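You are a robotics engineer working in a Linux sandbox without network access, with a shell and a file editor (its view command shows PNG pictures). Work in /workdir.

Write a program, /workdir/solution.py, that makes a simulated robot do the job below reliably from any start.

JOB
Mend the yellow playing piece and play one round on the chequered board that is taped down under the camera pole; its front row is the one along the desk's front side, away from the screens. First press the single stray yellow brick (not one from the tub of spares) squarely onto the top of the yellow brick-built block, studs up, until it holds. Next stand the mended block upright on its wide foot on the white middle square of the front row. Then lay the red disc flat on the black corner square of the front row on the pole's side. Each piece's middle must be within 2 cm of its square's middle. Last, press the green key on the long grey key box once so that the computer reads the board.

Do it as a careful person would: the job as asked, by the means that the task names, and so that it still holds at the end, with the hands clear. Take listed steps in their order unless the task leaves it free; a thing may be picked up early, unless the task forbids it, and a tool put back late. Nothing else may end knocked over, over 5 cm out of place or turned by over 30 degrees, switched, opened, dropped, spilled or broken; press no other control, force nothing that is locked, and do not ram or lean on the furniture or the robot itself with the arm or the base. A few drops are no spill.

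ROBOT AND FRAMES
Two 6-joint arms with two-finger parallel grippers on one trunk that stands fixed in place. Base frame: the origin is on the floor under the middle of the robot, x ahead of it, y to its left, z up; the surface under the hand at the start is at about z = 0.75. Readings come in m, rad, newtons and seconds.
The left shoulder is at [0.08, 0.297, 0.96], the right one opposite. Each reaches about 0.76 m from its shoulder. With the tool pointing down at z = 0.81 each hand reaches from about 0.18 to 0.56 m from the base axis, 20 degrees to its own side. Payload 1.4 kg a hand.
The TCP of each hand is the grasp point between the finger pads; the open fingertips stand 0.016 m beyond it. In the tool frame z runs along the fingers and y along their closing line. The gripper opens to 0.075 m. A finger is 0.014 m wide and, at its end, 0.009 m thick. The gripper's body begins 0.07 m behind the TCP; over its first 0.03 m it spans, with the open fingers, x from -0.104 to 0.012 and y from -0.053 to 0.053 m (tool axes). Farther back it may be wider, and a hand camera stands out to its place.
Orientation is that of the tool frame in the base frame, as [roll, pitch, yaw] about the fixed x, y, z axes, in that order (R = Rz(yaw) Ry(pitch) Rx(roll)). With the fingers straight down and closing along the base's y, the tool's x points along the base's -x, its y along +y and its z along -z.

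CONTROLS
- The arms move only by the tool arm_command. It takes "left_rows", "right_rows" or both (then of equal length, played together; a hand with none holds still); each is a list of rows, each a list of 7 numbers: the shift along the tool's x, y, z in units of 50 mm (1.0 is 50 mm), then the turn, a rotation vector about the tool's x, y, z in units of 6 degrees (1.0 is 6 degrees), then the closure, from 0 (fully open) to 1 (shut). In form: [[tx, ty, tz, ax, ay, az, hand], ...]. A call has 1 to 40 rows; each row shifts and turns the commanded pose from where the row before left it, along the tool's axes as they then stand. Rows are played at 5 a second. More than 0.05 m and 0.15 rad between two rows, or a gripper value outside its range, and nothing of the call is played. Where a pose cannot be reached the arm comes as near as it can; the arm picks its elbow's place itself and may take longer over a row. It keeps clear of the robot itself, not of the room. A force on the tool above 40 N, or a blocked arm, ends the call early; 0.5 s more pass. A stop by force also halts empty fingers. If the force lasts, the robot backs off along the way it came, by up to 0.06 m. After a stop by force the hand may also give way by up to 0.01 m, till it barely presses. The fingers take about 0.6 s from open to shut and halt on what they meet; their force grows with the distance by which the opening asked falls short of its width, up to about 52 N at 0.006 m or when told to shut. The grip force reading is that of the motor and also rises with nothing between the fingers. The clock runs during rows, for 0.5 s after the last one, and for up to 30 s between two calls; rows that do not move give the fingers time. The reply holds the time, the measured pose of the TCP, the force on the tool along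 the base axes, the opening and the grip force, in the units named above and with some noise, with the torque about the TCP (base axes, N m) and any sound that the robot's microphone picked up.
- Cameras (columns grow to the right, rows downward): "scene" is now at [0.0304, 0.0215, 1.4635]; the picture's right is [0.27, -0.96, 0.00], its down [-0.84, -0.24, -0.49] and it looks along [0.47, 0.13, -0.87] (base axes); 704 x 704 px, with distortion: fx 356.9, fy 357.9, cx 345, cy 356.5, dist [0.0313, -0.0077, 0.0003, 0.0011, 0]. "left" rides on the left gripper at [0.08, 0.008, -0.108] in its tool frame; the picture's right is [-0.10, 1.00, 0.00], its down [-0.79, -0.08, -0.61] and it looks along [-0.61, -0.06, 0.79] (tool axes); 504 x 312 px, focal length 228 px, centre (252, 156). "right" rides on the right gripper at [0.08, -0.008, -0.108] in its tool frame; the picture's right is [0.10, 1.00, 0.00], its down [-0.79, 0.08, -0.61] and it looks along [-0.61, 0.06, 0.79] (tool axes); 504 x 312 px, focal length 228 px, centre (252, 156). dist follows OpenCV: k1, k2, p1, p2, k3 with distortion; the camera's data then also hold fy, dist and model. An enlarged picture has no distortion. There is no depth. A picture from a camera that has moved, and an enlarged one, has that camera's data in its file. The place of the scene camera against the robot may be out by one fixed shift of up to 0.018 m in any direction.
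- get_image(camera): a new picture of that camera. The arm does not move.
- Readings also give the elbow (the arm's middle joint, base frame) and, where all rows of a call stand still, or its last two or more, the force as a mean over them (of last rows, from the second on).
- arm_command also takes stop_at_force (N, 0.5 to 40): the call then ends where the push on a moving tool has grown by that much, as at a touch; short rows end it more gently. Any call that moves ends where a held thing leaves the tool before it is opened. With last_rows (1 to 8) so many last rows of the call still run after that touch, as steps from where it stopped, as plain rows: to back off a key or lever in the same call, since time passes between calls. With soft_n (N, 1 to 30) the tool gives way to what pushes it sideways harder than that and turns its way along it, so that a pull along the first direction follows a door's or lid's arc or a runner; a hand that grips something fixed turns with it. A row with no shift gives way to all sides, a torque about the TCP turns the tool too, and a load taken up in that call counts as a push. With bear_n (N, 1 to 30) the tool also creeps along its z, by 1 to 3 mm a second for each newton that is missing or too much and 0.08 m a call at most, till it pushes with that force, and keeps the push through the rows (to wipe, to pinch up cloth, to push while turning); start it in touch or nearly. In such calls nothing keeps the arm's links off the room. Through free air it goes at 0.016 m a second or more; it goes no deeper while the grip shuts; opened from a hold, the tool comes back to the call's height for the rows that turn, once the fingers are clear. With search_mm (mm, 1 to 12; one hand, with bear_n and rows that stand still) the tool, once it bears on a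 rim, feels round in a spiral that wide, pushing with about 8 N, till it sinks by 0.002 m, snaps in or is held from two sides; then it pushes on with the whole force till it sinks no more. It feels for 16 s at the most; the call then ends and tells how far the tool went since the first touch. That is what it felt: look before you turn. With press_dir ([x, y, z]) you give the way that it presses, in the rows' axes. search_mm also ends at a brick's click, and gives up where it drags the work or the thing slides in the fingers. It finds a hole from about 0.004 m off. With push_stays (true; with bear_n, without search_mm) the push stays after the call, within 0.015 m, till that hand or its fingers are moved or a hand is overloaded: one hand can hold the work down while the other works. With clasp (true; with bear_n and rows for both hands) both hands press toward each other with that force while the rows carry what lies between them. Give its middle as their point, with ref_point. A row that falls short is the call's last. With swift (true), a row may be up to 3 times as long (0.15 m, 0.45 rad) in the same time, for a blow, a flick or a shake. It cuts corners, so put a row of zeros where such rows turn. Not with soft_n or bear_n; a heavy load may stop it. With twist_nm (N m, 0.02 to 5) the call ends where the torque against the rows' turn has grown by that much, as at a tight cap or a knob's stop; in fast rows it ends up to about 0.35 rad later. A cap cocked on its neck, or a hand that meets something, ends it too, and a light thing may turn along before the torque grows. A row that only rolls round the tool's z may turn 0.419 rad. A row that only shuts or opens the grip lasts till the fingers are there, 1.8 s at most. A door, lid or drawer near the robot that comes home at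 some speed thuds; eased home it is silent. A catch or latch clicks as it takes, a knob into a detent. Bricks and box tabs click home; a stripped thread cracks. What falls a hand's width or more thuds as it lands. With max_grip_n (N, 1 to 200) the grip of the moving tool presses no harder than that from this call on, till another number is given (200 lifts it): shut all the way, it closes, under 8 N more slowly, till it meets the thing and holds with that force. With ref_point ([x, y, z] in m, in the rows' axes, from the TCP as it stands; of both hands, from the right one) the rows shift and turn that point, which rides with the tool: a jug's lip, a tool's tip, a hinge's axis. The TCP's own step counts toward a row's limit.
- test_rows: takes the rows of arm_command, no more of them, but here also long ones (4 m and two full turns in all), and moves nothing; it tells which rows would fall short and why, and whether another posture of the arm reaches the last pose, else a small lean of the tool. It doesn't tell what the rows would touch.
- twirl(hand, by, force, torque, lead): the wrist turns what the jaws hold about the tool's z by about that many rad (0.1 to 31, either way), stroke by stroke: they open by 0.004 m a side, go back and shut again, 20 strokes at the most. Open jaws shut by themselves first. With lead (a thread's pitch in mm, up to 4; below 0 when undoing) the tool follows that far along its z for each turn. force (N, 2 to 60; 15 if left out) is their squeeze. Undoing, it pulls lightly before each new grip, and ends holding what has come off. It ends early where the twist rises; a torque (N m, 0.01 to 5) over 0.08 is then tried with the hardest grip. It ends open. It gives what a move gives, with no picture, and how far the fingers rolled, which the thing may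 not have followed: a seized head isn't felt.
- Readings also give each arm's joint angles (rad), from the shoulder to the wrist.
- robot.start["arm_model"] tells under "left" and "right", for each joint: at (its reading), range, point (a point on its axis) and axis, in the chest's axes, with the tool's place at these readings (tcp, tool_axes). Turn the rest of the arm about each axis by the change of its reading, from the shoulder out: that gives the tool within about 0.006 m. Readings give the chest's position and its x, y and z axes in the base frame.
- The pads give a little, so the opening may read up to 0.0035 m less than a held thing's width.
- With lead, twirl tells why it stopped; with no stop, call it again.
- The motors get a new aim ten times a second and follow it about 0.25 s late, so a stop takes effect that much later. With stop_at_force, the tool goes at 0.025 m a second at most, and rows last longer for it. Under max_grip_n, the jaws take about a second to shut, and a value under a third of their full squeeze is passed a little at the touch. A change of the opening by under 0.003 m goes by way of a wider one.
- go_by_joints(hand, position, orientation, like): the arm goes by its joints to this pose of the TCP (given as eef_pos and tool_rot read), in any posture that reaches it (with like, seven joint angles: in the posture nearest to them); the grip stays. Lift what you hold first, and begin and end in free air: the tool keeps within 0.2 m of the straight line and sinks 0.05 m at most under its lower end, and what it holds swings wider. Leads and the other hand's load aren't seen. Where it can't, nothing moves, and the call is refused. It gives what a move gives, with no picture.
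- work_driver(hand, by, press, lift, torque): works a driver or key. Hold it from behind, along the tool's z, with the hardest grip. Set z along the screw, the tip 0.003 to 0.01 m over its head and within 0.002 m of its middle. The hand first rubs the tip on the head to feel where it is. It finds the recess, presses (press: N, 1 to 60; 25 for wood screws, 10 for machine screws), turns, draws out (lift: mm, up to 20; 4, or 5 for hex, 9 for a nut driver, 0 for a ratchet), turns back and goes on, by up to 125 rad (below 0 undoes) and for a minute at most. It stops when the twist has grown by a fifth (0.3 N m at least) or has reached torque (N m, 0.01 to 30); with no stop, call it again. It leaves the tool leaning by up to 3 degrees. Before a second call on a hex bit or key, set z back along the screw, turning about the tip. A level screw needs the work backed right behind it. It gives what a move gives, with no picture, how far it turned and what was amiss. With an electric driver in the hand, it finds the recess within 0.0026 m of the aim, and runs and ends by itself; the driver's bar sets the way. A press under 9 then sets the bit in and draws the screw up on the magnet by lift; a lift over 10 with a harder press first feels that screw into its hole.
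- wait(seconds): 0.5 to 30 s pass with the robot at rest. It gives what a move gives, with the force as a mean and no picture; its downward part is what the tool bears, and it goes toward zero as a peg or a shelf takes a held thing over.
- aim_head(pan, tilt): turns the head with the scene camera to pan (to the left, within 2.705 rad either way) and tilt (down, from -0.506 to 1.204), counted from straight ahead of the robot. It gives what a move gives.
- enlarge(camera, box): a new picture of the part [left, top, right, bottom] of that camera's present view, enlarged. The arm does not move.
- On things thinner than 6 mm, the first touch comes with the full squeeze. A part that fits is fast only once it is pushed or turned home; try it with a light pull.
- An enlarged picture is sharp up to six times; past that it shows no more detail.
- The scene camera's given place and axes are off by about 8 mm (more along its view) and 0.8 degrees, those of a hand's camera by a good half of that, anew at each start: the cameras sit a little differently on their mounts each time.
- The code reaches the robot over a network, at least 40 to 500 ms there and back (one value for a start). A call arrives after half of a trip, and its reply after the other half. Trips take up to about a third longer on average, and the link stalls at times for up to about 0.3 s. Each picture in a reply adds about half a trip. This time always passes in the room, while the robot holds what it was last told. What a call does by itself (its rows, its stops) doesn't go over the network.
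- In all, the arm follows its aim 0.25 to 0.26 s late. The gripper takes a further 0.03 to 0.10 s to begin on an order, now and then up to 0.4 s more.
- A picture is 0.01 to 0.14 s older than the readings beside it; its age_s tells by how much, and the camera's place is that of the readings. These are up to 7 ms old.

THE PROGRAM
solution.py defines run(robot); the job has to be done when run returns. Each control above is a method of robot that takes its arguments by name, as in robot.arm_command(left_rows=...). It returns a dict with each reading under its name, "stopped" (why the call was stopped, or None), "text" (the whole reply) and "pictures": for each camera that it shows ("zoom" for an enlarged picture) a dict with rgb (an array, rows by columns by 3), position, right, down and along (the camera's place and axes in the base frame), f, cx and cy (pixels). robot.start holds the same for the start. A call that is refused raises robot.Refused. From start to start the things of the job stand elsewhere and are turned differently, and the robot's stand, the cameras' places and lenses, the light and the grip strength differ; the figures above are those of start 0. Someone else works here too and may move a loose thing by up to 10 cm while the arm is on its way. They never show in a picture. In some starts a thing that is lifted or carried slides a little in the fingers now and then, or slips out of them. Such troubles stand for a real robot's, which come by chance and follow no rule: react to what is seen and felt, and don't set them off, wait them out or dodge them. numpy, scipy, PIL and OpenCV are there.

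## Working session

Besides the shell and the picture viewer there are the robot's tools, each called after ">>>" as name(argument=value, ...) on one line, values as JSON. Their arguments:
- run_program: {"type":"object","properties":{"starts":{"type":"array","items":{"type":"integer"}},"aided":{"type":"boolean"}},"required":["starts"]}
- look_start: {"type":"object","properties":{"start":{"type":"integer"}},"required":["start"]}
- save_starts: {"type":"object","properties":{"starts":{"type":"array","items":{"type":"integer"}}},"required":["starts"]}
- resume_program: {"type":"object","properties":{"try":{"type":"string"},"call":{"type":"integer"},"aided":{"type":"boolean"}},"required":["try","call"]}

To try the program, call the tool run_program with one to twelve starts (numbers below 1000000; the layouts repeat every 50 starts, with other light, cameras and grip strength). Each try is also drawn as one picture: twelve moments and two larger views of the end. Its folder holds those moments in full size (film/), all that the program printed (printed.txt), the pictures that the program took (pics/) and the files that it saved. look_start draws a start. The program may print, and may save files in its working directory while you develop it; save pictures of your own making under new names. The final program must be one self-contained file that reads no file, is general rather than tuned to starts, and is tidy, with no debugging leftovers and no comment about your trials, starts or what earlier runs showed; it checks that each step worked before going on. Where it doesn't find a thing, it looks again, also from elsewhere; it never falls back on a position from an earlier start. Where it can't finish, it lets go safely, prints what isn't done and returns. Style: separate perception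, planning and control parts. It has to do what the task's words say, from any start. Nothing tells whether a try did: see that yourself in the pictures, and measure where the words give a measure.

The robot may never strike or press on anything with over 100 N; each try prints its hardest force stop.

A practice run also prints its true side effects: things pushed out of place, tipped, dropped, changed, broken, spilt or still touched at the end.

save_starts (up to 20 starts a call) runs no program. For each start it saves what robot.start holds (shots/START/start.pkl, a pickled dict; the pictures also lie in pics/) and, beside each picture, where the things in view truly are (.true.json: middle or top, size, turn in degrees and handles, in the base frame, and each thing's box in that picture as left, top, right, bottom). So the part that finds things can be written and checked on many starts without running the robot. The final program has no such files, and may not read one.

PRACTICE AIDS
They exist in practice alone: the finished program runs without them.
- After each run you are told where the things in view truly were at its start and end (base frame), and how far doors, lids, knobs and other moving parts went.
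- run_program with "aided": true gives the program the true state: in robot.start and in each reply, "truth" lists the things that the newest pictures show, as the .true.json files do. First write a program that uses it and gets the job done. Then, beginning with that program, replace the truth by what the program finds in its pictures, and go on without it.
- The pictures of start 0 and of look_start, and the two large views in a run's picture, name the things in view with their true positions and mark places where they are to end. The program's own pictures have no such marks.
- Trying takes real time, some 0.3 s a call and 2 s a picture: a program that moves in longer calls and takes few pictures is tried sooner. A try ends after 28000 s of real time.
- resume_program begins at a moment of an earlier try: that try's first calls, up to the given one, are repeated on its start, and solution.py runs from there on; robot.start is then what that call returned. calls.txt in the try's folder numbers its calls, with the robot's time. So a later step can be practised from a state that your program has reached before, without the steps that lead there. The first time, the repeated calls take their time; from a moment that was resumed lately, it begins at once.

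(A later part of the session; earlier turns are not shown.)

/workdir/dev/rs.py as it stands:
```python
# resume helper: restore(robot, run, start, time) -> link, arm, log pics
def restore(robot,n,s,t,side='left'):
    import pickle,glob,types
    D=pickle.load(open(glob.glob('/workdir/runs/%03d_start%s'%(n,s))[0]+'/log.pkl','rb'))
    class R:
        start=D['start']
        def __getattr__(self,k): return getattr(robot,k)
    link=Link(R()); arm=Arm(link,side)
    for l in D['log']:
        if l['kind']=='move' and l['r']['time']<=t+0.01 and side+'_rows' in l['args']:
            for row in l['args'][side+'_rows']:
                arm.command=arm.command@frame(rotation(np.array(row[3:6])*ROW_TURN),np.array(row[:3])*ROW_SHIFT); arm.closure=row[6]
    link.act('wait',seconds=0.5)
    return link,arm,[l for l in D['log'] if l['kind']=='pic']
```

```bash
cd /workdir; ls; wc -l src/*.py; cat dev/mk.sh; cat src/h_job.py
```

```text
dev
old
pics
runs
shots
solution.py
src
start0
  100 src/a_geom.py
  161 src/b_shapes.py
  341 src/c_fit.py
  184 src/d_find.py
   74 src/e_chain.py
  153 src/f_plan.py
  217 src/g_arm.py
  358 src/h_job.py
 1588 total
#!/bin/bash
# mk.sh [experiment] : builds solution.py (with the logger)
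cd /workdir; cat src/*.py ${1:+dev/rs.py dev/$1} dev/logx.py > solution.py; python3 -c "import ast;ast.parse(open('solution.py').read())"


LOOK_HEIGHT, CARRY_HEIGHT = 60 * MM, 35 * MM
FIRM_GRIP, GENTLE_GRIP = 200, 20                               # N
BRICK_FORCES, KEY_FORCE = (14, 14, 14, 15, 15, 16), 7                # N; bricks come apart under much more


class Carrier:
    """Picks up one piece with one arm, carries it and sets it down."""

    def __init__(self, arm, piece, grasp):
        self.arm, self.piece, self.grasp = arm, piece, grasp
        self.origin = None

    @property
    def pose(self):
        """The pose of the piece in the fingers."""
        return self.arm.pose @ self.grasp.hold

    @property
    def holding(self):
        return self.origin is not None and self.arm.opening > self.grasp.width - 5 * MM

    def tool_for(self, pose):
        return pose @ inverse(self.grasp.hold)

    def pick_up(self, pose, obstacles):
        arm, piece, camera = self.arm, self.piece, self.arm.camera
        missing, up = f"the {piece.name} is not where it was", pose[2, :3]
        gap = apply(pose, piece.corners)[:, 2].max() - apply(self.tool_for(pose), Z * FINGERTIP)[2] + 7 * MM
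        arm.travel(shift(Z * LOOK_HEIGHT) @ self.tool_for(pose), obstacles, opening=self.grasp.width + 2 * FINGER_PLAY)
        pose = required(sight_piece(camera, piece, pose), missing)
        arm.move(shift(Z * LOOK_HEIGHT) @ self.tool_for(pose))
        for _ in range(3):
            arm.run_in(self.tool_for(pose @ shift(up * gap)), 1.5 * MM)
            pose = required(track_piece(camera, piece, pose), missing)
            offset = (inverse(pose) @ self.pose)[:3, 3]
            if np.linalg.norm(np.cross(offset, up)) < 2.5 * MM:
                break
        arm.sink(offset @ up)
        pose = required(track_piece(camera, piece, pose), missing)
        arm.sink(max((inverse(pose) @ self.pose)[:3, 3] @ up, 0))
        arm.set_opening(0, max_grip_n=FIRM_GRIP if piece is BRICK else GENTLE_GRIP)
        if abs(arm.opening - self.grasp.width) > 5 * MM:
            raise Setback(f"the fingers missed the {piece.name}")
        self.origin = pose
        arm.rise(CARRY_HEIGHT)
        self.check_hold()

    def check_hold(self):
        """Measures anew how the piece sits in the fingers, where it may have slid."""
        if not self.holding:
            raise Setback(f"the {self.piece.name} slipped out of the fingers")
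        hold = gauge_hold(self.arm.camera, self.arm.pose, self.piece, self.grasp)
        self.grasp = self.grasp._replace(hold=required(hold, f"the {self.piece.name} is askew in the fingers"))

    def carry_over(self, goal, obstacles, height=CARRY_HEIGHT):
        self.arm.travel(shift(Z * height) @ self.tool_for(goal), obstacles, apply(self.grasp.hold, self.piece.corners))
        self.check_hold()

    def set_down(self, goal, doubt=0.0):
        """Sets the piece down at a goal whose height may be off by `doubt`."""
        self.arm.run_in(self.tool_for(shift(Z * (6 * MM + doubt)) @ goal))
        self.arm.touch_down(self.pose[2, 3] - goal[2, 3] - doubt, 16 * MM + 2 * doubt)
        self.release()

    def release(self):
        self.origin = None
        self.arm.set_opening(self.grasp.width + FINGER_PLAY)
        self.arm.rise(LOOK_HEIGHT)

    def put_back(self, obstacles):
        """Sets a piece that is still held down where it came from."""
        self.arm.rise(20 * MM)
        if self.holding:
            self.arm.travel(shift(Z * 45 * MM) @ self.tool_for(self.origin), obstacles,
                            apply(self.grasp.hold, self.piece.corners))
            self.set_down(self.origin, 20 * MM)
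        else:
            self.release()


class Mender:
    """Sets the held brick on the block's studs and presses it home."""

    HOVER, TOLERANCE = 3 * MM, 0.8 * MM

    def __init__(self, carrier, block, seat):
        self.carrier, self.arm, self.block, self.seat = carrier, carrier.arm, block, seat
        self.correction = np.zeros(6)

    def over_seat(self, height):
        return self.carrier.tool_for(self.block @ self.seat @ displaced(shift(Z * height), self.correction))

    def track_block(self, height=0.0):
        seen = track_piece(self.arm.camera, BLOCK, shift(Z * height) @ self.block, BRICK.placed(self.carrier.pose),
                           8 * MM + height)
        return required(seen, "the block is not where it was")

    def approach(self, obstacles):
        """Carries the brick to just beyond the block, where it hides less of it, and then over it."""
        beyond = -unit(self.over_seat(0)[:3, 0] * [1, 1, 0]) * 10 * MM
        self.carrier.carry_over(shift(beyond) @ self.block @ self.seat, obstacles, 25 * MM)
        seen = sight_piece(self.arm.camera, BLOCK, self.block, BRICK.placed(self.carrier.pose))
        self.block = required(seen, "the block is not where it was")
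        self.arm.run_in(self.over_seat(12 * MM))
        self.carrier.check_hold()
        self.block = self.track_block()

    def seat_brick(self):
        """Lowers the brick onto the block, again and again, until it lands squarely on the studs."""
        for attempt in range(10):
            self.arm.run_in(self.over_seat(self.HOVER), 0.7 * MM, 3)
            self.block = self.track_block()
            gap = (inverse(self.block @ self.seat) @ self.carrier.pose)[2, 3]
            if level_distance(self.over_seat(gap)[:3, 3], self.arm.pose[:3, 3]) > 1.2 * MM:
                continue
            self.arm.sink(gap + 3.5 * MM, step=2 * MM)
            seen = gauge_seat(self.arm.camera, self.carrier.pose, self.block, self.seat)
            self.block, offset = required(seen, "the block is not in sight")
            self.correction -= 0.5 * np.clip(offset, -0.03, 0.03) * [1, 1, 0, 0, 0, 1]
            slack = 1 + attempt / 15
            if np.hypot(*offset[:2]) < slack * self.TOLERANCE and abs(offset[5]) < slack * 1.5 * DEG:
                return
            self.arm.rise(8 * MM, step=5 * MM)
            self.carrier.check_hold()
            self.block = self.track_block()
        raise Setback("the brick does not sit on the studs")

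    def brick_holds(self):
        """Lifts the brick a little and looks whether the block comes along."""
        self.arm.rise(13 * MM, step=5 * MM)
        self.carrier.check_hold()
        seen = self.track_block(6 * MM)
        if (inverse(seen @ self.seat) @ self.carrier.pose)[2, 3] < 2 * MM:
            return True
        self.block = seen
        return False

    def press_home(self):
        for force in BRICK_FORCES:
            self.seat_brick()
            seated = self.arm.command
            self.arm.press(force, force, "snap")
            self.arm.move(seated, step=10 * MM)
            if self.brick_holds():
                return self.carrier.set_down(self.block @ self.seat)
        raise Setback("the brick does not hold")


VIEWPOINTS = [(0.0, 1.0, 0.38), (0.5, 0.95, 0.38), (-0.5, 0.95, 0.38), (0.0, 1.2, 0.25)]   # pan, tilt, hands' y
STRIP_VIEWPOINTS = [("left", 0.2), ("left", 0.04), ("right", -0.2), ("right", -0.04)]      # arm, hand's y
FAIR_MERIT = 0.5                               # of a plan that needs no piece to be moved aside first
PLACING_TOLERANCE = 14 * MM
MOST_STEPS = 16


class Job:
    """Looks at the desk, does the first step that is still open, and looks again."""

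    def __init__(self, robot):
        self.link = Link(robot)
        self.head = HeadCamera(self.link)
        self.arms = {side: Arm(self.link, side) for side in ("left", "right")}
        self.chains = {side: arm.chain for side, arm in self.arms.items()}
        self.board = self.pole = self.keys = self.carrier = None
        self.pieces, self.tried, self.moved_aside = {}, defaultdict(list), set()
        self.brick_holds = self.key_pressed = False

    def obstacles(self, *left_out):
        fixed = [] if self.pole is None else board_obstacles(self.board, self.pole)
        if self.keys is not None and KEYS not in left_out:
            fixed.append(key_box_obstacle(self.keys))
        loose = [box for piece, pose in self.pieces.items() if piece not in left_out
                 for box in piece_obstacles(piece, pose)]
        return [ROBOT_FOOT, *fixed, *loose]

    def park(self, aside=VIEWPOINTS[0][2], leaving=None):
        """Takes the hands up and out of the head camera's way."""
        for arm in self.arms.values():
            y = np.sign(arm.chain.turret[1]) * aside
            goal = tool_pose([0.26, y, 0.97], np.arctan2(y - arm.chain.turret[1], 0.2))
            if arm.side != leaving and np.linalg.norm(difference(goal, arm.command)) > 0.01:
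                arm.travel(goal, self.obstacles())

    def head_views(self, viewpoints=VIEWPOINTS):
        for pan, tilt, aside in viewpoints:
            self.park(aside)
            self.head.aim(pan, tilt)
            yield self.head

    def strip_views(self):
        """Has the hand cameras look along the robot's foot."""
        for side, y in STRIP_VIEWPOINTS:
            self.park(leaving=side)
            self.arms[side].travel(tool_pose([0.26, y, 0.88], -np.sign(y) * np.pi / 2), self.obstacles(),
                                   opening=FULL_OPENING)
            yield self.arms[side].camera

    def search(self, find, complaint):
        """What `find` gives from the first of the head's viewpoints at which it gives anything."""
        finds = (find(camera) for camera in self.head_views())
        return required(next((found for found in finds if found is not None), None), complaint)

    def survey(self):
        """Finds the board, its front row, the pole and the green key."""
        board = self.head.calibrate(self.search(find_taped_board, "the taped board was not found"))
        self.keys = self.search(find_green_key, "the green key was not found")
        self.board = facing_front(board, self.keys)
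        self.pole = self.search(lambda camera: find_pole(camera.look(), self.board), "the pole was not found")

    def inspect(self):
        """Finds the loose pieces as they lie now, from as many viewpoints as it takes."""
        found = {}
        for camera in itertools.chain(self.head_views(VIEWPOINTS[:1]), self.strip_views(),
                                      self.head_views(VIEWPOINTS[1:])):
            seen = find_pieces(camera, self.board, in_plain_sight if camera is self.head else in_blind_strip)
            found = {**seen, **found}
            whole = [pieces for pieces in ((BRICK, BLOCK, DISC), (MENDED, DISC)) if found.keys() >= set(pieces)]
            if whole:
                self.pieces = {piece: found[piece] for piece in whole[0]}
                break
        else:
            raise Setback("not all of the pieces were found")
        self.brick_holds &= MENDED in self.pieces
        if MENDED in self.pieces and not self.brick_holds:
            block = self.pieces.pop(MENDED)
            self.pieces.update({BLOCK: block, BRICK: block @ shift(Z * BLOCK.height)})

    def square(self, piece):
        """The middle of the square in the front row on which a piece belongs."""
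        column = np.sign(self.pole[1]) if piece is DISC else 0
        return self.board @ shift([-SQUARE[0], column * SQUARE[1], 0])

    def is_placed(self, piece):
        pose = self.pieces[piece]
        return is_upright(pose) and level_distance(pose[:3, 3], self.square(piece)[:3, 3]) < PLACING_TOLERANCE

    def plan(self, piece, goals, costs, *landing_on):
        return plan_transfer(self.chains, piece, self.pieces[piece], goals, costs, self.obstacles(piece),
                             self.obstacles(piece, *landing_on), self.tried[piece])

    def pick_up(self, piece, plan):
        required(plan, f"the {piece.name} is out of reach")
        self.tried[piece].append(plan)
        self.park(leaving=plan.side)
        self.carrier = Carrier(self.arms[plan.side], piece, plan.grasp)
        self.carrier.pick_up(self.pieces[piece], self.obstacles())
        return self.carrier

    def free_spots(self, piece):
        """Spots in front of the board that are well away from the other pieces."""
        spots = apply(self.board, list(itertools.product(np.arange(-0.32, -0.17, 0.035), np.arange(-0.3, 0.16, 0.05),
                                                         [DESK_LEVEL - BOARD_LEVEL])))
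        others = [pose[:3, 3] for other, pose in self.pieces.items() if other is not piece]
        return [spot for spot in spots if all(level_distance(spot, other) > 0.1 for other in others)]

    def make_room(self, plan, *pieces):
        """Where a plan is poor, moves the most cramped of the pieces to a free spot. Returns whether it did."""
        if plan is not None and plan.merit > FAIR_MERIT:
            return False
        moves = [(self.plan(piece, *goals_on_desk(piece, self.free_spots(piece))), piece)
                 for piece in pieces if piece not in self.moved_aside]
        moves = [(move, piece) for move, piece in moves if move is not None and move.merit > -0.2]
        if not moves:
            return False
        move, piece = min(moves, key=lambda option: self.pieces[option[1]][0, 3])
        carrier = self.pick_up(piece, move)
        carrier.carry_over(move.goal, self.obstacles(piece))
        carrier.set_down(move.goal, 20 * MM)
        self.moved_aside.add(piece)
        return True

    def mend(self):
        block = self.pieces[BLOCK]
        plan = self.plan(BRICK, *goals_on_block(block), BLOCK)
        if not self.make_room(plan, BLOCK, BRICK):
            mender = Mender(self.pick_up(BRICK, plan), block, inverse(block) @ plan.goal)
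            mender.approach(self.obstacles(BRICK))
            mender.press_home()
            self.brick_holds = True

    def place(self, piece):
        apart = np.sign(self.pole[1]) * Y * (1 if piece is DISC else -1)
        offsets = np.array([3 * apart, 3 * apart - 6 * X, 6 * apart]) * MM
        plan = self.plan(piece, *goals_on_square(self.square(piece), offsets))
        if self.make_room(plan, piece):
            return
        carrier, on_board, board = self.pick_up(piece, plan), inverse(self.board) @ plan.goal, self.board
        carrier.carry_over(plan.goal, self.obstacles(piece))
        for spread in (15 * MM, 4 * MM):
            merit, board = fit_board(carrier.arm.camera.look(hidden=piece.placed(carrier.pose)), board, spread)
            if merit < BOARD_MERIT:
                raise Setback("the hand camera does not see the board")
            carrier.arm.move(carrier.tool_for(shift(Z * 25 * MM) @ board @ on_board))
        carrier.check_hold()
        carrier.set_down(board @ on_board)

    def press_key(self):
        self.keys = keys = self.search(find_green_key, "the green key was not found")
        merit, side, tool = plan_key_press(self.chains, apply(keys, Z * KEY_HEIGHT), self.obstacles(KEYS))
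        if merit < 0:
            raise Setback("the green key is out of reach")
        arm, on_keys = self.arms[side], inverse(keys) @ tool
        arm.travel(shift(Z * LOOK_HEIGHT) @ tool, self.obstacles(), opening=0, max_grip_n=GENTLE_GRIP)
        for height in (30 * MM, 10 * MM):
            keys = required(sight_keys(arm.camera, keys), "the green key is not where it was")
            arm.run_in(keys @ shift(Z * height) @ on_keys)
        keys = required(sight_keys(arm.camera, keys), "the green key is not where it was")
        offset = (inverse(keys) @ arm.pose - on_keys)[:3, 3]
        if np.hypot(*offset[:2]) > 4 * MM:
            raise Setback("the fingertips are not over the green key")
        self.key_pressed = True
        arm.touch_down(offset[2] + 2 * MM)
        arm.press(KEY_FORCE, 2.5, "click")
        arm.rise(LOOK_HEIGHT + 20 * MM)

    def open_steps(self):
        """The steps that are not done, each with the call that does it."""
        placed = {piece: piece in self.pieces and self.is_placed(piece) for piece in (MENDED, DISC)}
        steps = [("press the brick onto the block", self.mend, self.brick_holds),
                 ("stand the block on its square", lambda: self.place(MENDED), placed[MENDED]),
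                 ("lay the disc on its square", lambda: self.place(DISC), placed[DISC]),
                 ("press the green key", self.press_key, self.key_pressed)]
        return [(name, call) for name, call, done in steps if not done]

    def recover(self):
        """Lets go of anything held and lifts the hands off the desk."""
        if self.carrier is not None and self.carrier.origin is not None:
            self.carrier.put_back(self.obstacles(self.carrier.piece))
        for arm in self.arms.values():
            if arm.pose[2, 3] < DESK_LEVEL + 0.08:
                arm.rise(LOOK_HEIGHT)

    def work(self):
        self.survey()
        for _ in range(MOST_STEPS):
            try:
                self.recover()
                self.inspect()
                steps = self.open_steps()
                if not steps or self.key_pressed:
                    break
                steps[0][1]()
            except Setback as setback:
                print(f"Setback: {setback}")
        self.recover()
        self.park()


def run(robot):
    job = Job(robot)
    try:
        job.work()
    except (Setback, robot.Refused) as trouble:
        print(f"Giving up: {trouble}")
    left = [name for name, _ in job.open_steps()]
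    print("Not done: " + "; ".join(left) if left else "All steps are done.")
```

```bash
cd /workdir; cat src/g_arm.py; cat src/f_plan.py
```

```text
# ======================================================================================
# Control
# ======================================================================================

FULL_OPENING = 75 * MM
ROW_SHIFT, ROW_TURN = 50 * MM, 6 * DEG
DEAD_BANDS = np.array([0.012, 0.02, 0.02, 0.016, 0.014, 0.016])      # rad that a command turns before its joint does


class Setback(Exception):
    """A step went wrong; after a fresh look it can be tried again."""


def required(value, complaint):
    if value is None:
        raise Setback(complaint)
    return value


class Link:
    """The robot together with its latest readings."""

    def __init__(self, robot):
        self.robot = robot
        self.readings = robot.start

    def act(self, control, **arguments):
        self.readings = getattr(self.robot, control)(**arguments)
        return self.readings

    def picture(self, camera, box=None):
        if box is None:
            return self.robot.get_image(camera=camera)["pictures"][camera]
        return self.robot.enlarge(camera=camera, box=[float(edge) for edge in box])["pictures"]["zoom"]


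class Camera:
    """A camera whose `pose` and `hidden` solids the subclass supplies."""

    def __init__(self, link, name):
        self.link, self.name = link, name
        self.lens = link.robot.start["pictures"][name]

    def look(self, point=None, span=None, hidden=()):
        """The whole view or, if asked, an enlarged one of so much around a point."""
        box = None
        if point is not None:
            whole = View(self.lens, self.pose)
            half = np.clip(span * whole.scale_at(point) / whole.size[1], 1 / 6, 1) * whole.size / 2
            middle = np.clip(whole.project(point) + 0.5, half, whole.size - half)
            box = np.clip([middle - half, middle + half], 0, whole.size).ravel()
        return View(self.link.picture(self.name, box), self.pose, [*self.hidden, *hidden])


class HeadCamera(Camera):
    """The scene camera on the robot's head."""

    hidden, tilt_error = (), 0.0

    def __init__(self, link):
        super().__init__(link, "scene")
        self.correction = np.eye(4)

    @property
    def pose(self):
        return View.stated_pose(self.lens) @ self.correction

    def aim(self, pan, tilt):
        self.link.act("aim_head", pan=pan, tilt=tilt)
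        self.lens = self.link.picture(self.name)

    def calibrate(self, board):
        """Corrects the camera's pose so that a board it has seen lies level and at its known height."""
        seen_from = self.pose
        fix = turned_about(np.eye(4), np.cross(board[:3, 2], Z), seen_from[:3, 3])
        fix = shift(seen_from[:3, 2] * (BOARD_LEVEL - (fix @ board)[2, 3]) / seen_from[2, 2]) @ fix
        self.correction = self.correction @ inverse(seen_from) @ fix @ seen_from
        return fix @ board


class HandCamera(Camera):
    """The camera on a gripper, its mount calibrated against the fingers."""

    tilt_error = 4 * DEG

    def __init__(self, arm):
        super().__init__(arm.link, arm.side)
        self.arm = arm
        self.mount = calibrate_mount(self.lens, arm.pose, arm.opening)

    @property
    def pose(self):
        return self.arm.pose @ self.mount

    @property
    def hidden(self):
        return gripper_solids(self.arm.pose, self.arm.opening)


class Arm:
    """One arm with its gripper and hand camera."""

    def __init__(self, link, side):
        self.link, self.side = link, side
        self.chain = Chain(link.robot.start, side)
        self.command, self.closure = self.pose, 0.0
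        self.camera = HandCamera(self)
        self.run_lag, self.free_force = None, 0.0

    def _reading(self, name):
        return np.array(self.link.readings[f"{self.side}_{name}"], float)

    @property
    def pose(self):
        return frame(Rotation.from_euler("xyz", self._reading("tool_rot")).as_matrix(), self._reading("eef_pos"))

    @property
    def opening(self):
        return float(self._reading("opening"))

    @property
    def jacobian(self):
        return self.chain.forward(self._reading("joint angles")[MOVING_JOINTS])[1]

    @property
    def lag(self):
        """The step from the tool to its command."""
        return difference(self.command, self.pose)

    @property
    def force(self):
        """The upward force on the tool, with the joints' friction in it."""
        averaged = f"{self.side}_mean force" in self.link.readings
        return self._reading("mean force" if averaged else "wrist_force")[2]

    def follow(self, poses, opening=None, **options):
        """Plays one row to each pose."""
        if opening is not None:
            self.closure = float(np.clip(1 - opening / FULL_OPENING, 0, 1))
        for first in range(0, len(poses), 40):
            rows = []
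            for pose in poses[first:first + 40]:
                step = inverse(self.command) @ pose
                rows.append([*(step[:3, 3] / ROW_SHIFT), *(rotvec(step[:3, :3]) / ROW_TURN), self.closure])
                self.command = pose
            reply = self.link.act("arm_command", **{f"{self.side}_rows": np.array(rows).tolist()}, **options)
            if reply["stopped"] or "out of reach" in reply["text"]:
                self.command, self.run_lag = self.pose, None
                raise Setback(reply["stopped"] or f"the {self.side} arm cannot go there")

    def move(self, *goals, step=25 * MM, **options):
        """Goes in straight lines from goal to goal and comes to rest."""
        poses = [self.command]
        for goal in goals:
            poses += straight_way(poses[-1], goal, step)
        self.follow(poses[1:] + poses[-1:] * 2, **options)

    def travel(self, goal, obstacles, load=np.zeros((0, 3)), **options):
        """Goes to a goal, keeping the gripper and the corners of its load clear of the obstacles."""
        points, self.run_lag = np.r_[gripper_points(self.opening), load], None
        self.move(*plan_route(self.chain, self.command, goal, points, obstacles), step=35 * MM, **options)

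    def rise(self, height, step=10 * MM):
        """Goes up from where the tool is, past the joints' friction."""
        self.move(shift(Z * (height + 5 * MM)) @ self.pose, step=step)

    def sink(self, depth, step=5 * MM):
        self.move(shift(-Z * depth) @ self.command, step=step)

    def set_opening(self, opening, **options):
        self.follow([self.command] * 2, opening=opening, **options)

    def run_in(self, goal, tolerance=2 * MM, tries=2):
        """Comes to rest on a goal, every joint arriving from the same side as in a move straight down.
        The joints' friction then leaves a steady lag, which the command makes up for."""
        gain = 0.55
        if self.run_lag is None:
            self.move(displaced(shift(Z * 4 * MM) @ goal, self.lag), step=15 * MM)
            self.run_lag, gain = self.lag, 1.0
        rates = np.linalg.solve(self.jacobian, np.r_[-Z, 0, 0, 0])
        sides = np.where(abs(rates) > 0.3, np.sign(rates), 1)
        retreat = -self.jacobian @ (rates * 6 * MM + sides * DEAD_BANDS)
        retreat[2] = max(retreat[2], 10 * MM)
        for _ in range(tries):
            aim = displaced(goal, self.run_lag)
            self.move(*(displaced(aim, retreat * share) for share in (1, 1, 0.6, 0.3, 0.1, 0)))
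            self.run_lag, gain = self.run_lag + gain * (self.lag - self.run_lag), 0.55
            miss = difference(goal, self.pose)
            if np.hypot(*miss[:2]) < tolerance and abs(miss[2]) < 2 * MM and np.linalg.norm(miss[3:]) < 1 * DEG:
                break
        self.free_force = self.force

    def touch_down(self, gap, limit=16 * MM):
        """After a run-in, sinks by the gap and then by small steps until something holds the tool up.
        It then takes back the part of the command that only presses."""
        self.sink(gap, step=3 * MM)
        for _ in np.arange(0, limit, 2 * MM):
            excess = self.run_lag[2] - self.lag[2]
            if excess > 2.5 * MM:
                return self.sink(-excess)
            self.sink(2 * MM)
        raise Setback("the hand met nothing on its way down")

    def press(self, force, rate, sound):
        """Pushes straight down, by so many newtons a call, until a force is reached or a sound is heard.
        The joints' springs are stretched no other way. Returns whether the sound was heard."""
        for _ in range(int(force / rate) + 3):
            missing = force - (self.force - self.free_force)
            if missing < 1:
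                break
            torques = self.jacobian.T @ np.r_[-Z * min(missing, rate), 0, 0, 0]
            self.move(displaced(self.command, self.jacobian @ (torques / JOINT_STIFFNESS)), step=10 * MM)
            if sound in self.link.readings.get("heard", ""):
                return True
        return False


FINGERTIP = 16 * MM                            # beyond the TCP
FINGER_PLAY = 7 * MM                           # left open on each side of a piece
TIP_HEIGHTS = {BRICK: 4.5 * MM, BLOCK: 15 * MM, MENDED: 19 * MM, DISC: 0.0}
LEANS = np.arange(-30, 56, 5) * DEG
AMPLE_SLACK, AMPLE_ROOM = 0.35, 14 * MM
EASY_SPOT = (0.32, 0.1)

Obstacle = namedtuple("Obstacle", "pose size")
Grasp = namedtuple("Grasp", "hold axis width lean")          # hold: the piece's pose in the tool frame
Transfer = namedtuple("Transfer", "merit side grasp goal")

ROBOT_FOOT = Obstacle(shift([0, 0, 0.75]), np.array([0.33, 1.0, 0.28]))      # the arms keep out of this box


def gripper_points(opening):
    """Points on the outside of the fingers, the gripper's body and the hand camera, and on its line of sight."""
    finger = np.array([[5, 0, 15], [-5, 0, 15], [7, 9, 12], [-7, 9, 12], [8, 11, -5], [-22, 9, -5],
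                       [8, 15, -22], [-38, 12, -22], [8, 20, -40], [-45, 20, -40]]) * MM + Y * opening / 2
    body = list(itertools.product(np.linspace(-104, 12, 6), np.linspace(-53, 53, 5), (-70, -100)))
    camera = CORNERS * [20, 28, 12] @ rotation(-Y * 38 * DEG).T + [87, 0, -117]
    sight = np.linspace([25, 0, -34], [80, 0, -108], 6)
    return np.r_[finger, finger * [1, -1, 1], np.r_[body, camera, sight] * MM]


def piece_obstacles(piece, pose):
    boxes = piece.boxes or [(piece.middle, np.r_[2 * DISC_RADIUS, 2 * DISC_RADIUS, DISC_HEIGHT])]
    return [Obstacle(pose @ shift(middle + Z * MM), size + Z * 2 * MM) for middle, size in boxes]


def board_obstacles(board, pole):
    """The pole with its flange, and the screens behind the board."""
    return [Obstacle(board @ shift(pole), np.array([0.022, 0.022, 1.0])),
            Obstacle(board @ shift(pole), np.array([0.045, 0.045, 0.05])),
            Obstacle(board @ shift([0.21, 0, 0]), np.array([0.2, 0.8, 1.0]))]


def key_box_obstacle(keys):
    return Obstacle(keys @ shift([0.076, 0, -0.02]), np.array([0.2, 0.08, 0.04]))


def clearance(tools, points, obstacles):
    """For each tool pose, the least distance of the points from the obstacles, and of those
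    behind the fingers from the desk."""
    placed = apply(tools, points)
    room = placed[..., points[:, 2] < -30 * MM, 2].min(-1) - BOARD_LEVEL
    for pose, size in obstacles:
        beyond = abs(apply(inverse(pose), placed)) - size / 2
        distance = np.linalg.norm(np.maximum(beyond, 0), axis=-1) + np.minimum(beyond.max(-1), 0)
        room = np.minimum(room, distance.min(-1))
    return room


def comfort(chain, tools, opening, obstacles):
    """1 or more where the joints and the gripper have ample room, below 0 where they have none."""
    values = chain.slack(tools) / AMPLE_SLACK
    near = values > 0
    if near.any():
        room = clearance(tools[near], gripper_points(opening), obstacles)
        values[near] = np.minimum(values[near], room / AMPLE_ROOM)
    return values


def grasps_of(piece, pose):
    """The ways of pinching a resting piece, the tool leaning about its closing line."""
    corners = apply(pose, piece.corners)
    bottom, top = corners[:, 2].min(), corners[:, 2].max()
    tips = bottom + (TIP_HEIGHTS[piece] if is_upright(pose) else 2 * MM)
    pinch = apply(pose, Z * max(piece.height / 2, piece.height - BRICK_SIZE[2]))
    contact = FINGERTIP - min(top - tips, 20 * MM) / 2
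    for (axis, width), flip, lean in itertools.product(piece.widths, (-1, 1), LEANS):
        line = pose[:3, :3] @ axis
        if abs(line[2]) < 0.35:
            tool = tool_pose(pinch, heading(line) + flip * np.pi / 2, lean) @ shift(-Z * contact)
            tool[2, 3] = tips + FINGERTIP * np.cos(lean) + 3 * MM * abs(np.sin(lean))
            yield Grasp(inverse(tool) @ pose, axis, width, lean)


def plan_transfer(chains, piece, pose, goals, costs, obstacles, goal_obstacles, tried):
    """The arm, the grasp and the goal with which a piece is moved most comfortably.

    Of two that are about as good, it is the one less like the transfers that were tried before.
    """
    transfers = []
    for grasp in grasps_of(piece, pose):
        opening, to_tool = grasp.width + 2 * FINGER_PLAY, inverse(grasp.hold)
        for side, chain in chains.items():
            pick = comfort(chain, (pose @ to_tool)[None], opening, obstacles)[0]
            if pick > 0:
                place = comfort(chain, goals @ to_tool, opening - FINGER_PLAY, goal_obstacles)
                merits = np.minimum(np.minimum(pick, place), 1) + 0.1 * (np.tanh(pick) + np.tanh(place))
                repeats = sum(old.side == side and old.grasp.hold[1, :3] @ grasp.hold[1, :3] > 0.8 for old in tried)
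                merits -= costs + 0.2 * abs(grasp.lean) + 0.1 * min(repeats, 3)
                transfers.append(Transfer(merits.max(), side, grasp, goals[merits.argmax()]))
    return max(transfers, key=lambda transfer: transfer.merit, default=None)


def goals_on_block(block):
    """The brick's two poses on top of the block."""
    return np.array([block @ shift(Z * BLOCK.height) @ turn(Z * yaw) for yaw in (0, np.pi)]), 0.0


def goals_on_square(square, offsets):
    """Poses near a square's middle, and costs that grow with the distance from the first offset."""
    options = list(itertools.product(offsets, np.arange(0, 360, 15) * DEG))
    goals = np.array([square @ shift(offset) @ turn(Z * yaw) for offset, yaw in options])
    return goals, np.array([np.linalg.norm(offset - offsets[0]) / (80 * MM) for offset, _ in options])


def goals_on_desk(piece, spots):
    """Upright poses on free spots, and costs that favour the spots easiest to work at."""
    options = list(itertools.product(spots, np.arange(0, 360, 30) * DEG))
    goals = np.array([piece.resting(turn(Z * yaw), spot) for spot, yaw in options])
    return goals, np.array([3 * level_distance(spot, EASY_SPOT) for spot, _ in options])


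def plan_key_press(chains, cap, obstacles):
    """The arm and the tool pose that put the shut fingertips on a key's cap."""
    options = list(itertools.product(np.arange(0, 360, 10) * DEG, LEANS[LEANS >= 0]))
    tools = np.array([tool_pose(cap, yaw, lean) @ shift([-3 * MM * bool(lean), 0, -FINGERTIP])
                      for yaw, lean in options])
    plans = []
    for side, chain in chains.items():
        values = comfort(chain, tools, 0, obstacles)
        merits = np.minimum(values, 1) + 0.1 * np.tanh(values) - 0.2 * np.array(options)[:, 1]
        merits -= 0.05 * abs(chain.solve(tools)[:, -1])
        plans.append((merits.max(), side, tools[merits.argmax()]))
    return max(plans, key=lambda plan: plan[0])


def straight_way(start, goal, step):
    """Poses on the line to a goal, a row apart."""
    way = difference(goal, start)
    count = int(np.ceil(max(np.linalg.norm(way[:3]) / step, np.linalg.norm(way[3:]) / 0.1, 1)))
    return [displaced(start, way * (i + 1) / count) for i in range(count)]


def plan_route(chain, start, goal, points, obstacles):
    """Waypoints to a goal. They follow the joints, raised or drawn in as far as the obstacles ask."""
    shares = np.linspace(0, 1, int(abs(chain.solve(goal) - chain.solve(start)).max() / 0.06) + 3)
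    direct = np.array([chain.forward(chain.solve(start) * (1 - s) + chain.solve(goal) * s)[0] for s in shares])
    direct[[0, -1]] = start, goal
    wanted = min(25 * MM, clearance(direct[[0, -1]], points, obstacles).min() - 2 * MM)
    inward = unit((chain.turret - direct[:, :3, 3]) * [1, 1, 0]) * np.sqrt(np.sin(np.pi * shares).clip(0))[:, None]
    routes = []
    for lift, pull in sorted(itertools.product((0, 0.02, 0.05, 0.08), (0, 0.04, 0.08)), key=sum):
        route = direct.copy()
        heights = np.maximum([start[2, 3], goal[2, 3]], min(start[2, 3], goal[2, 3]) + lift)
        route[:, 2, 3] = np.interp(shares, [0, 1], heights)
        route[:, :3, 3] += inward * pull
        routes.append((min(clearance(route, points, obstacles).min(), wanted), [*route, goal]))
    return max(routes, key=lambda option: option[0])[1]
```

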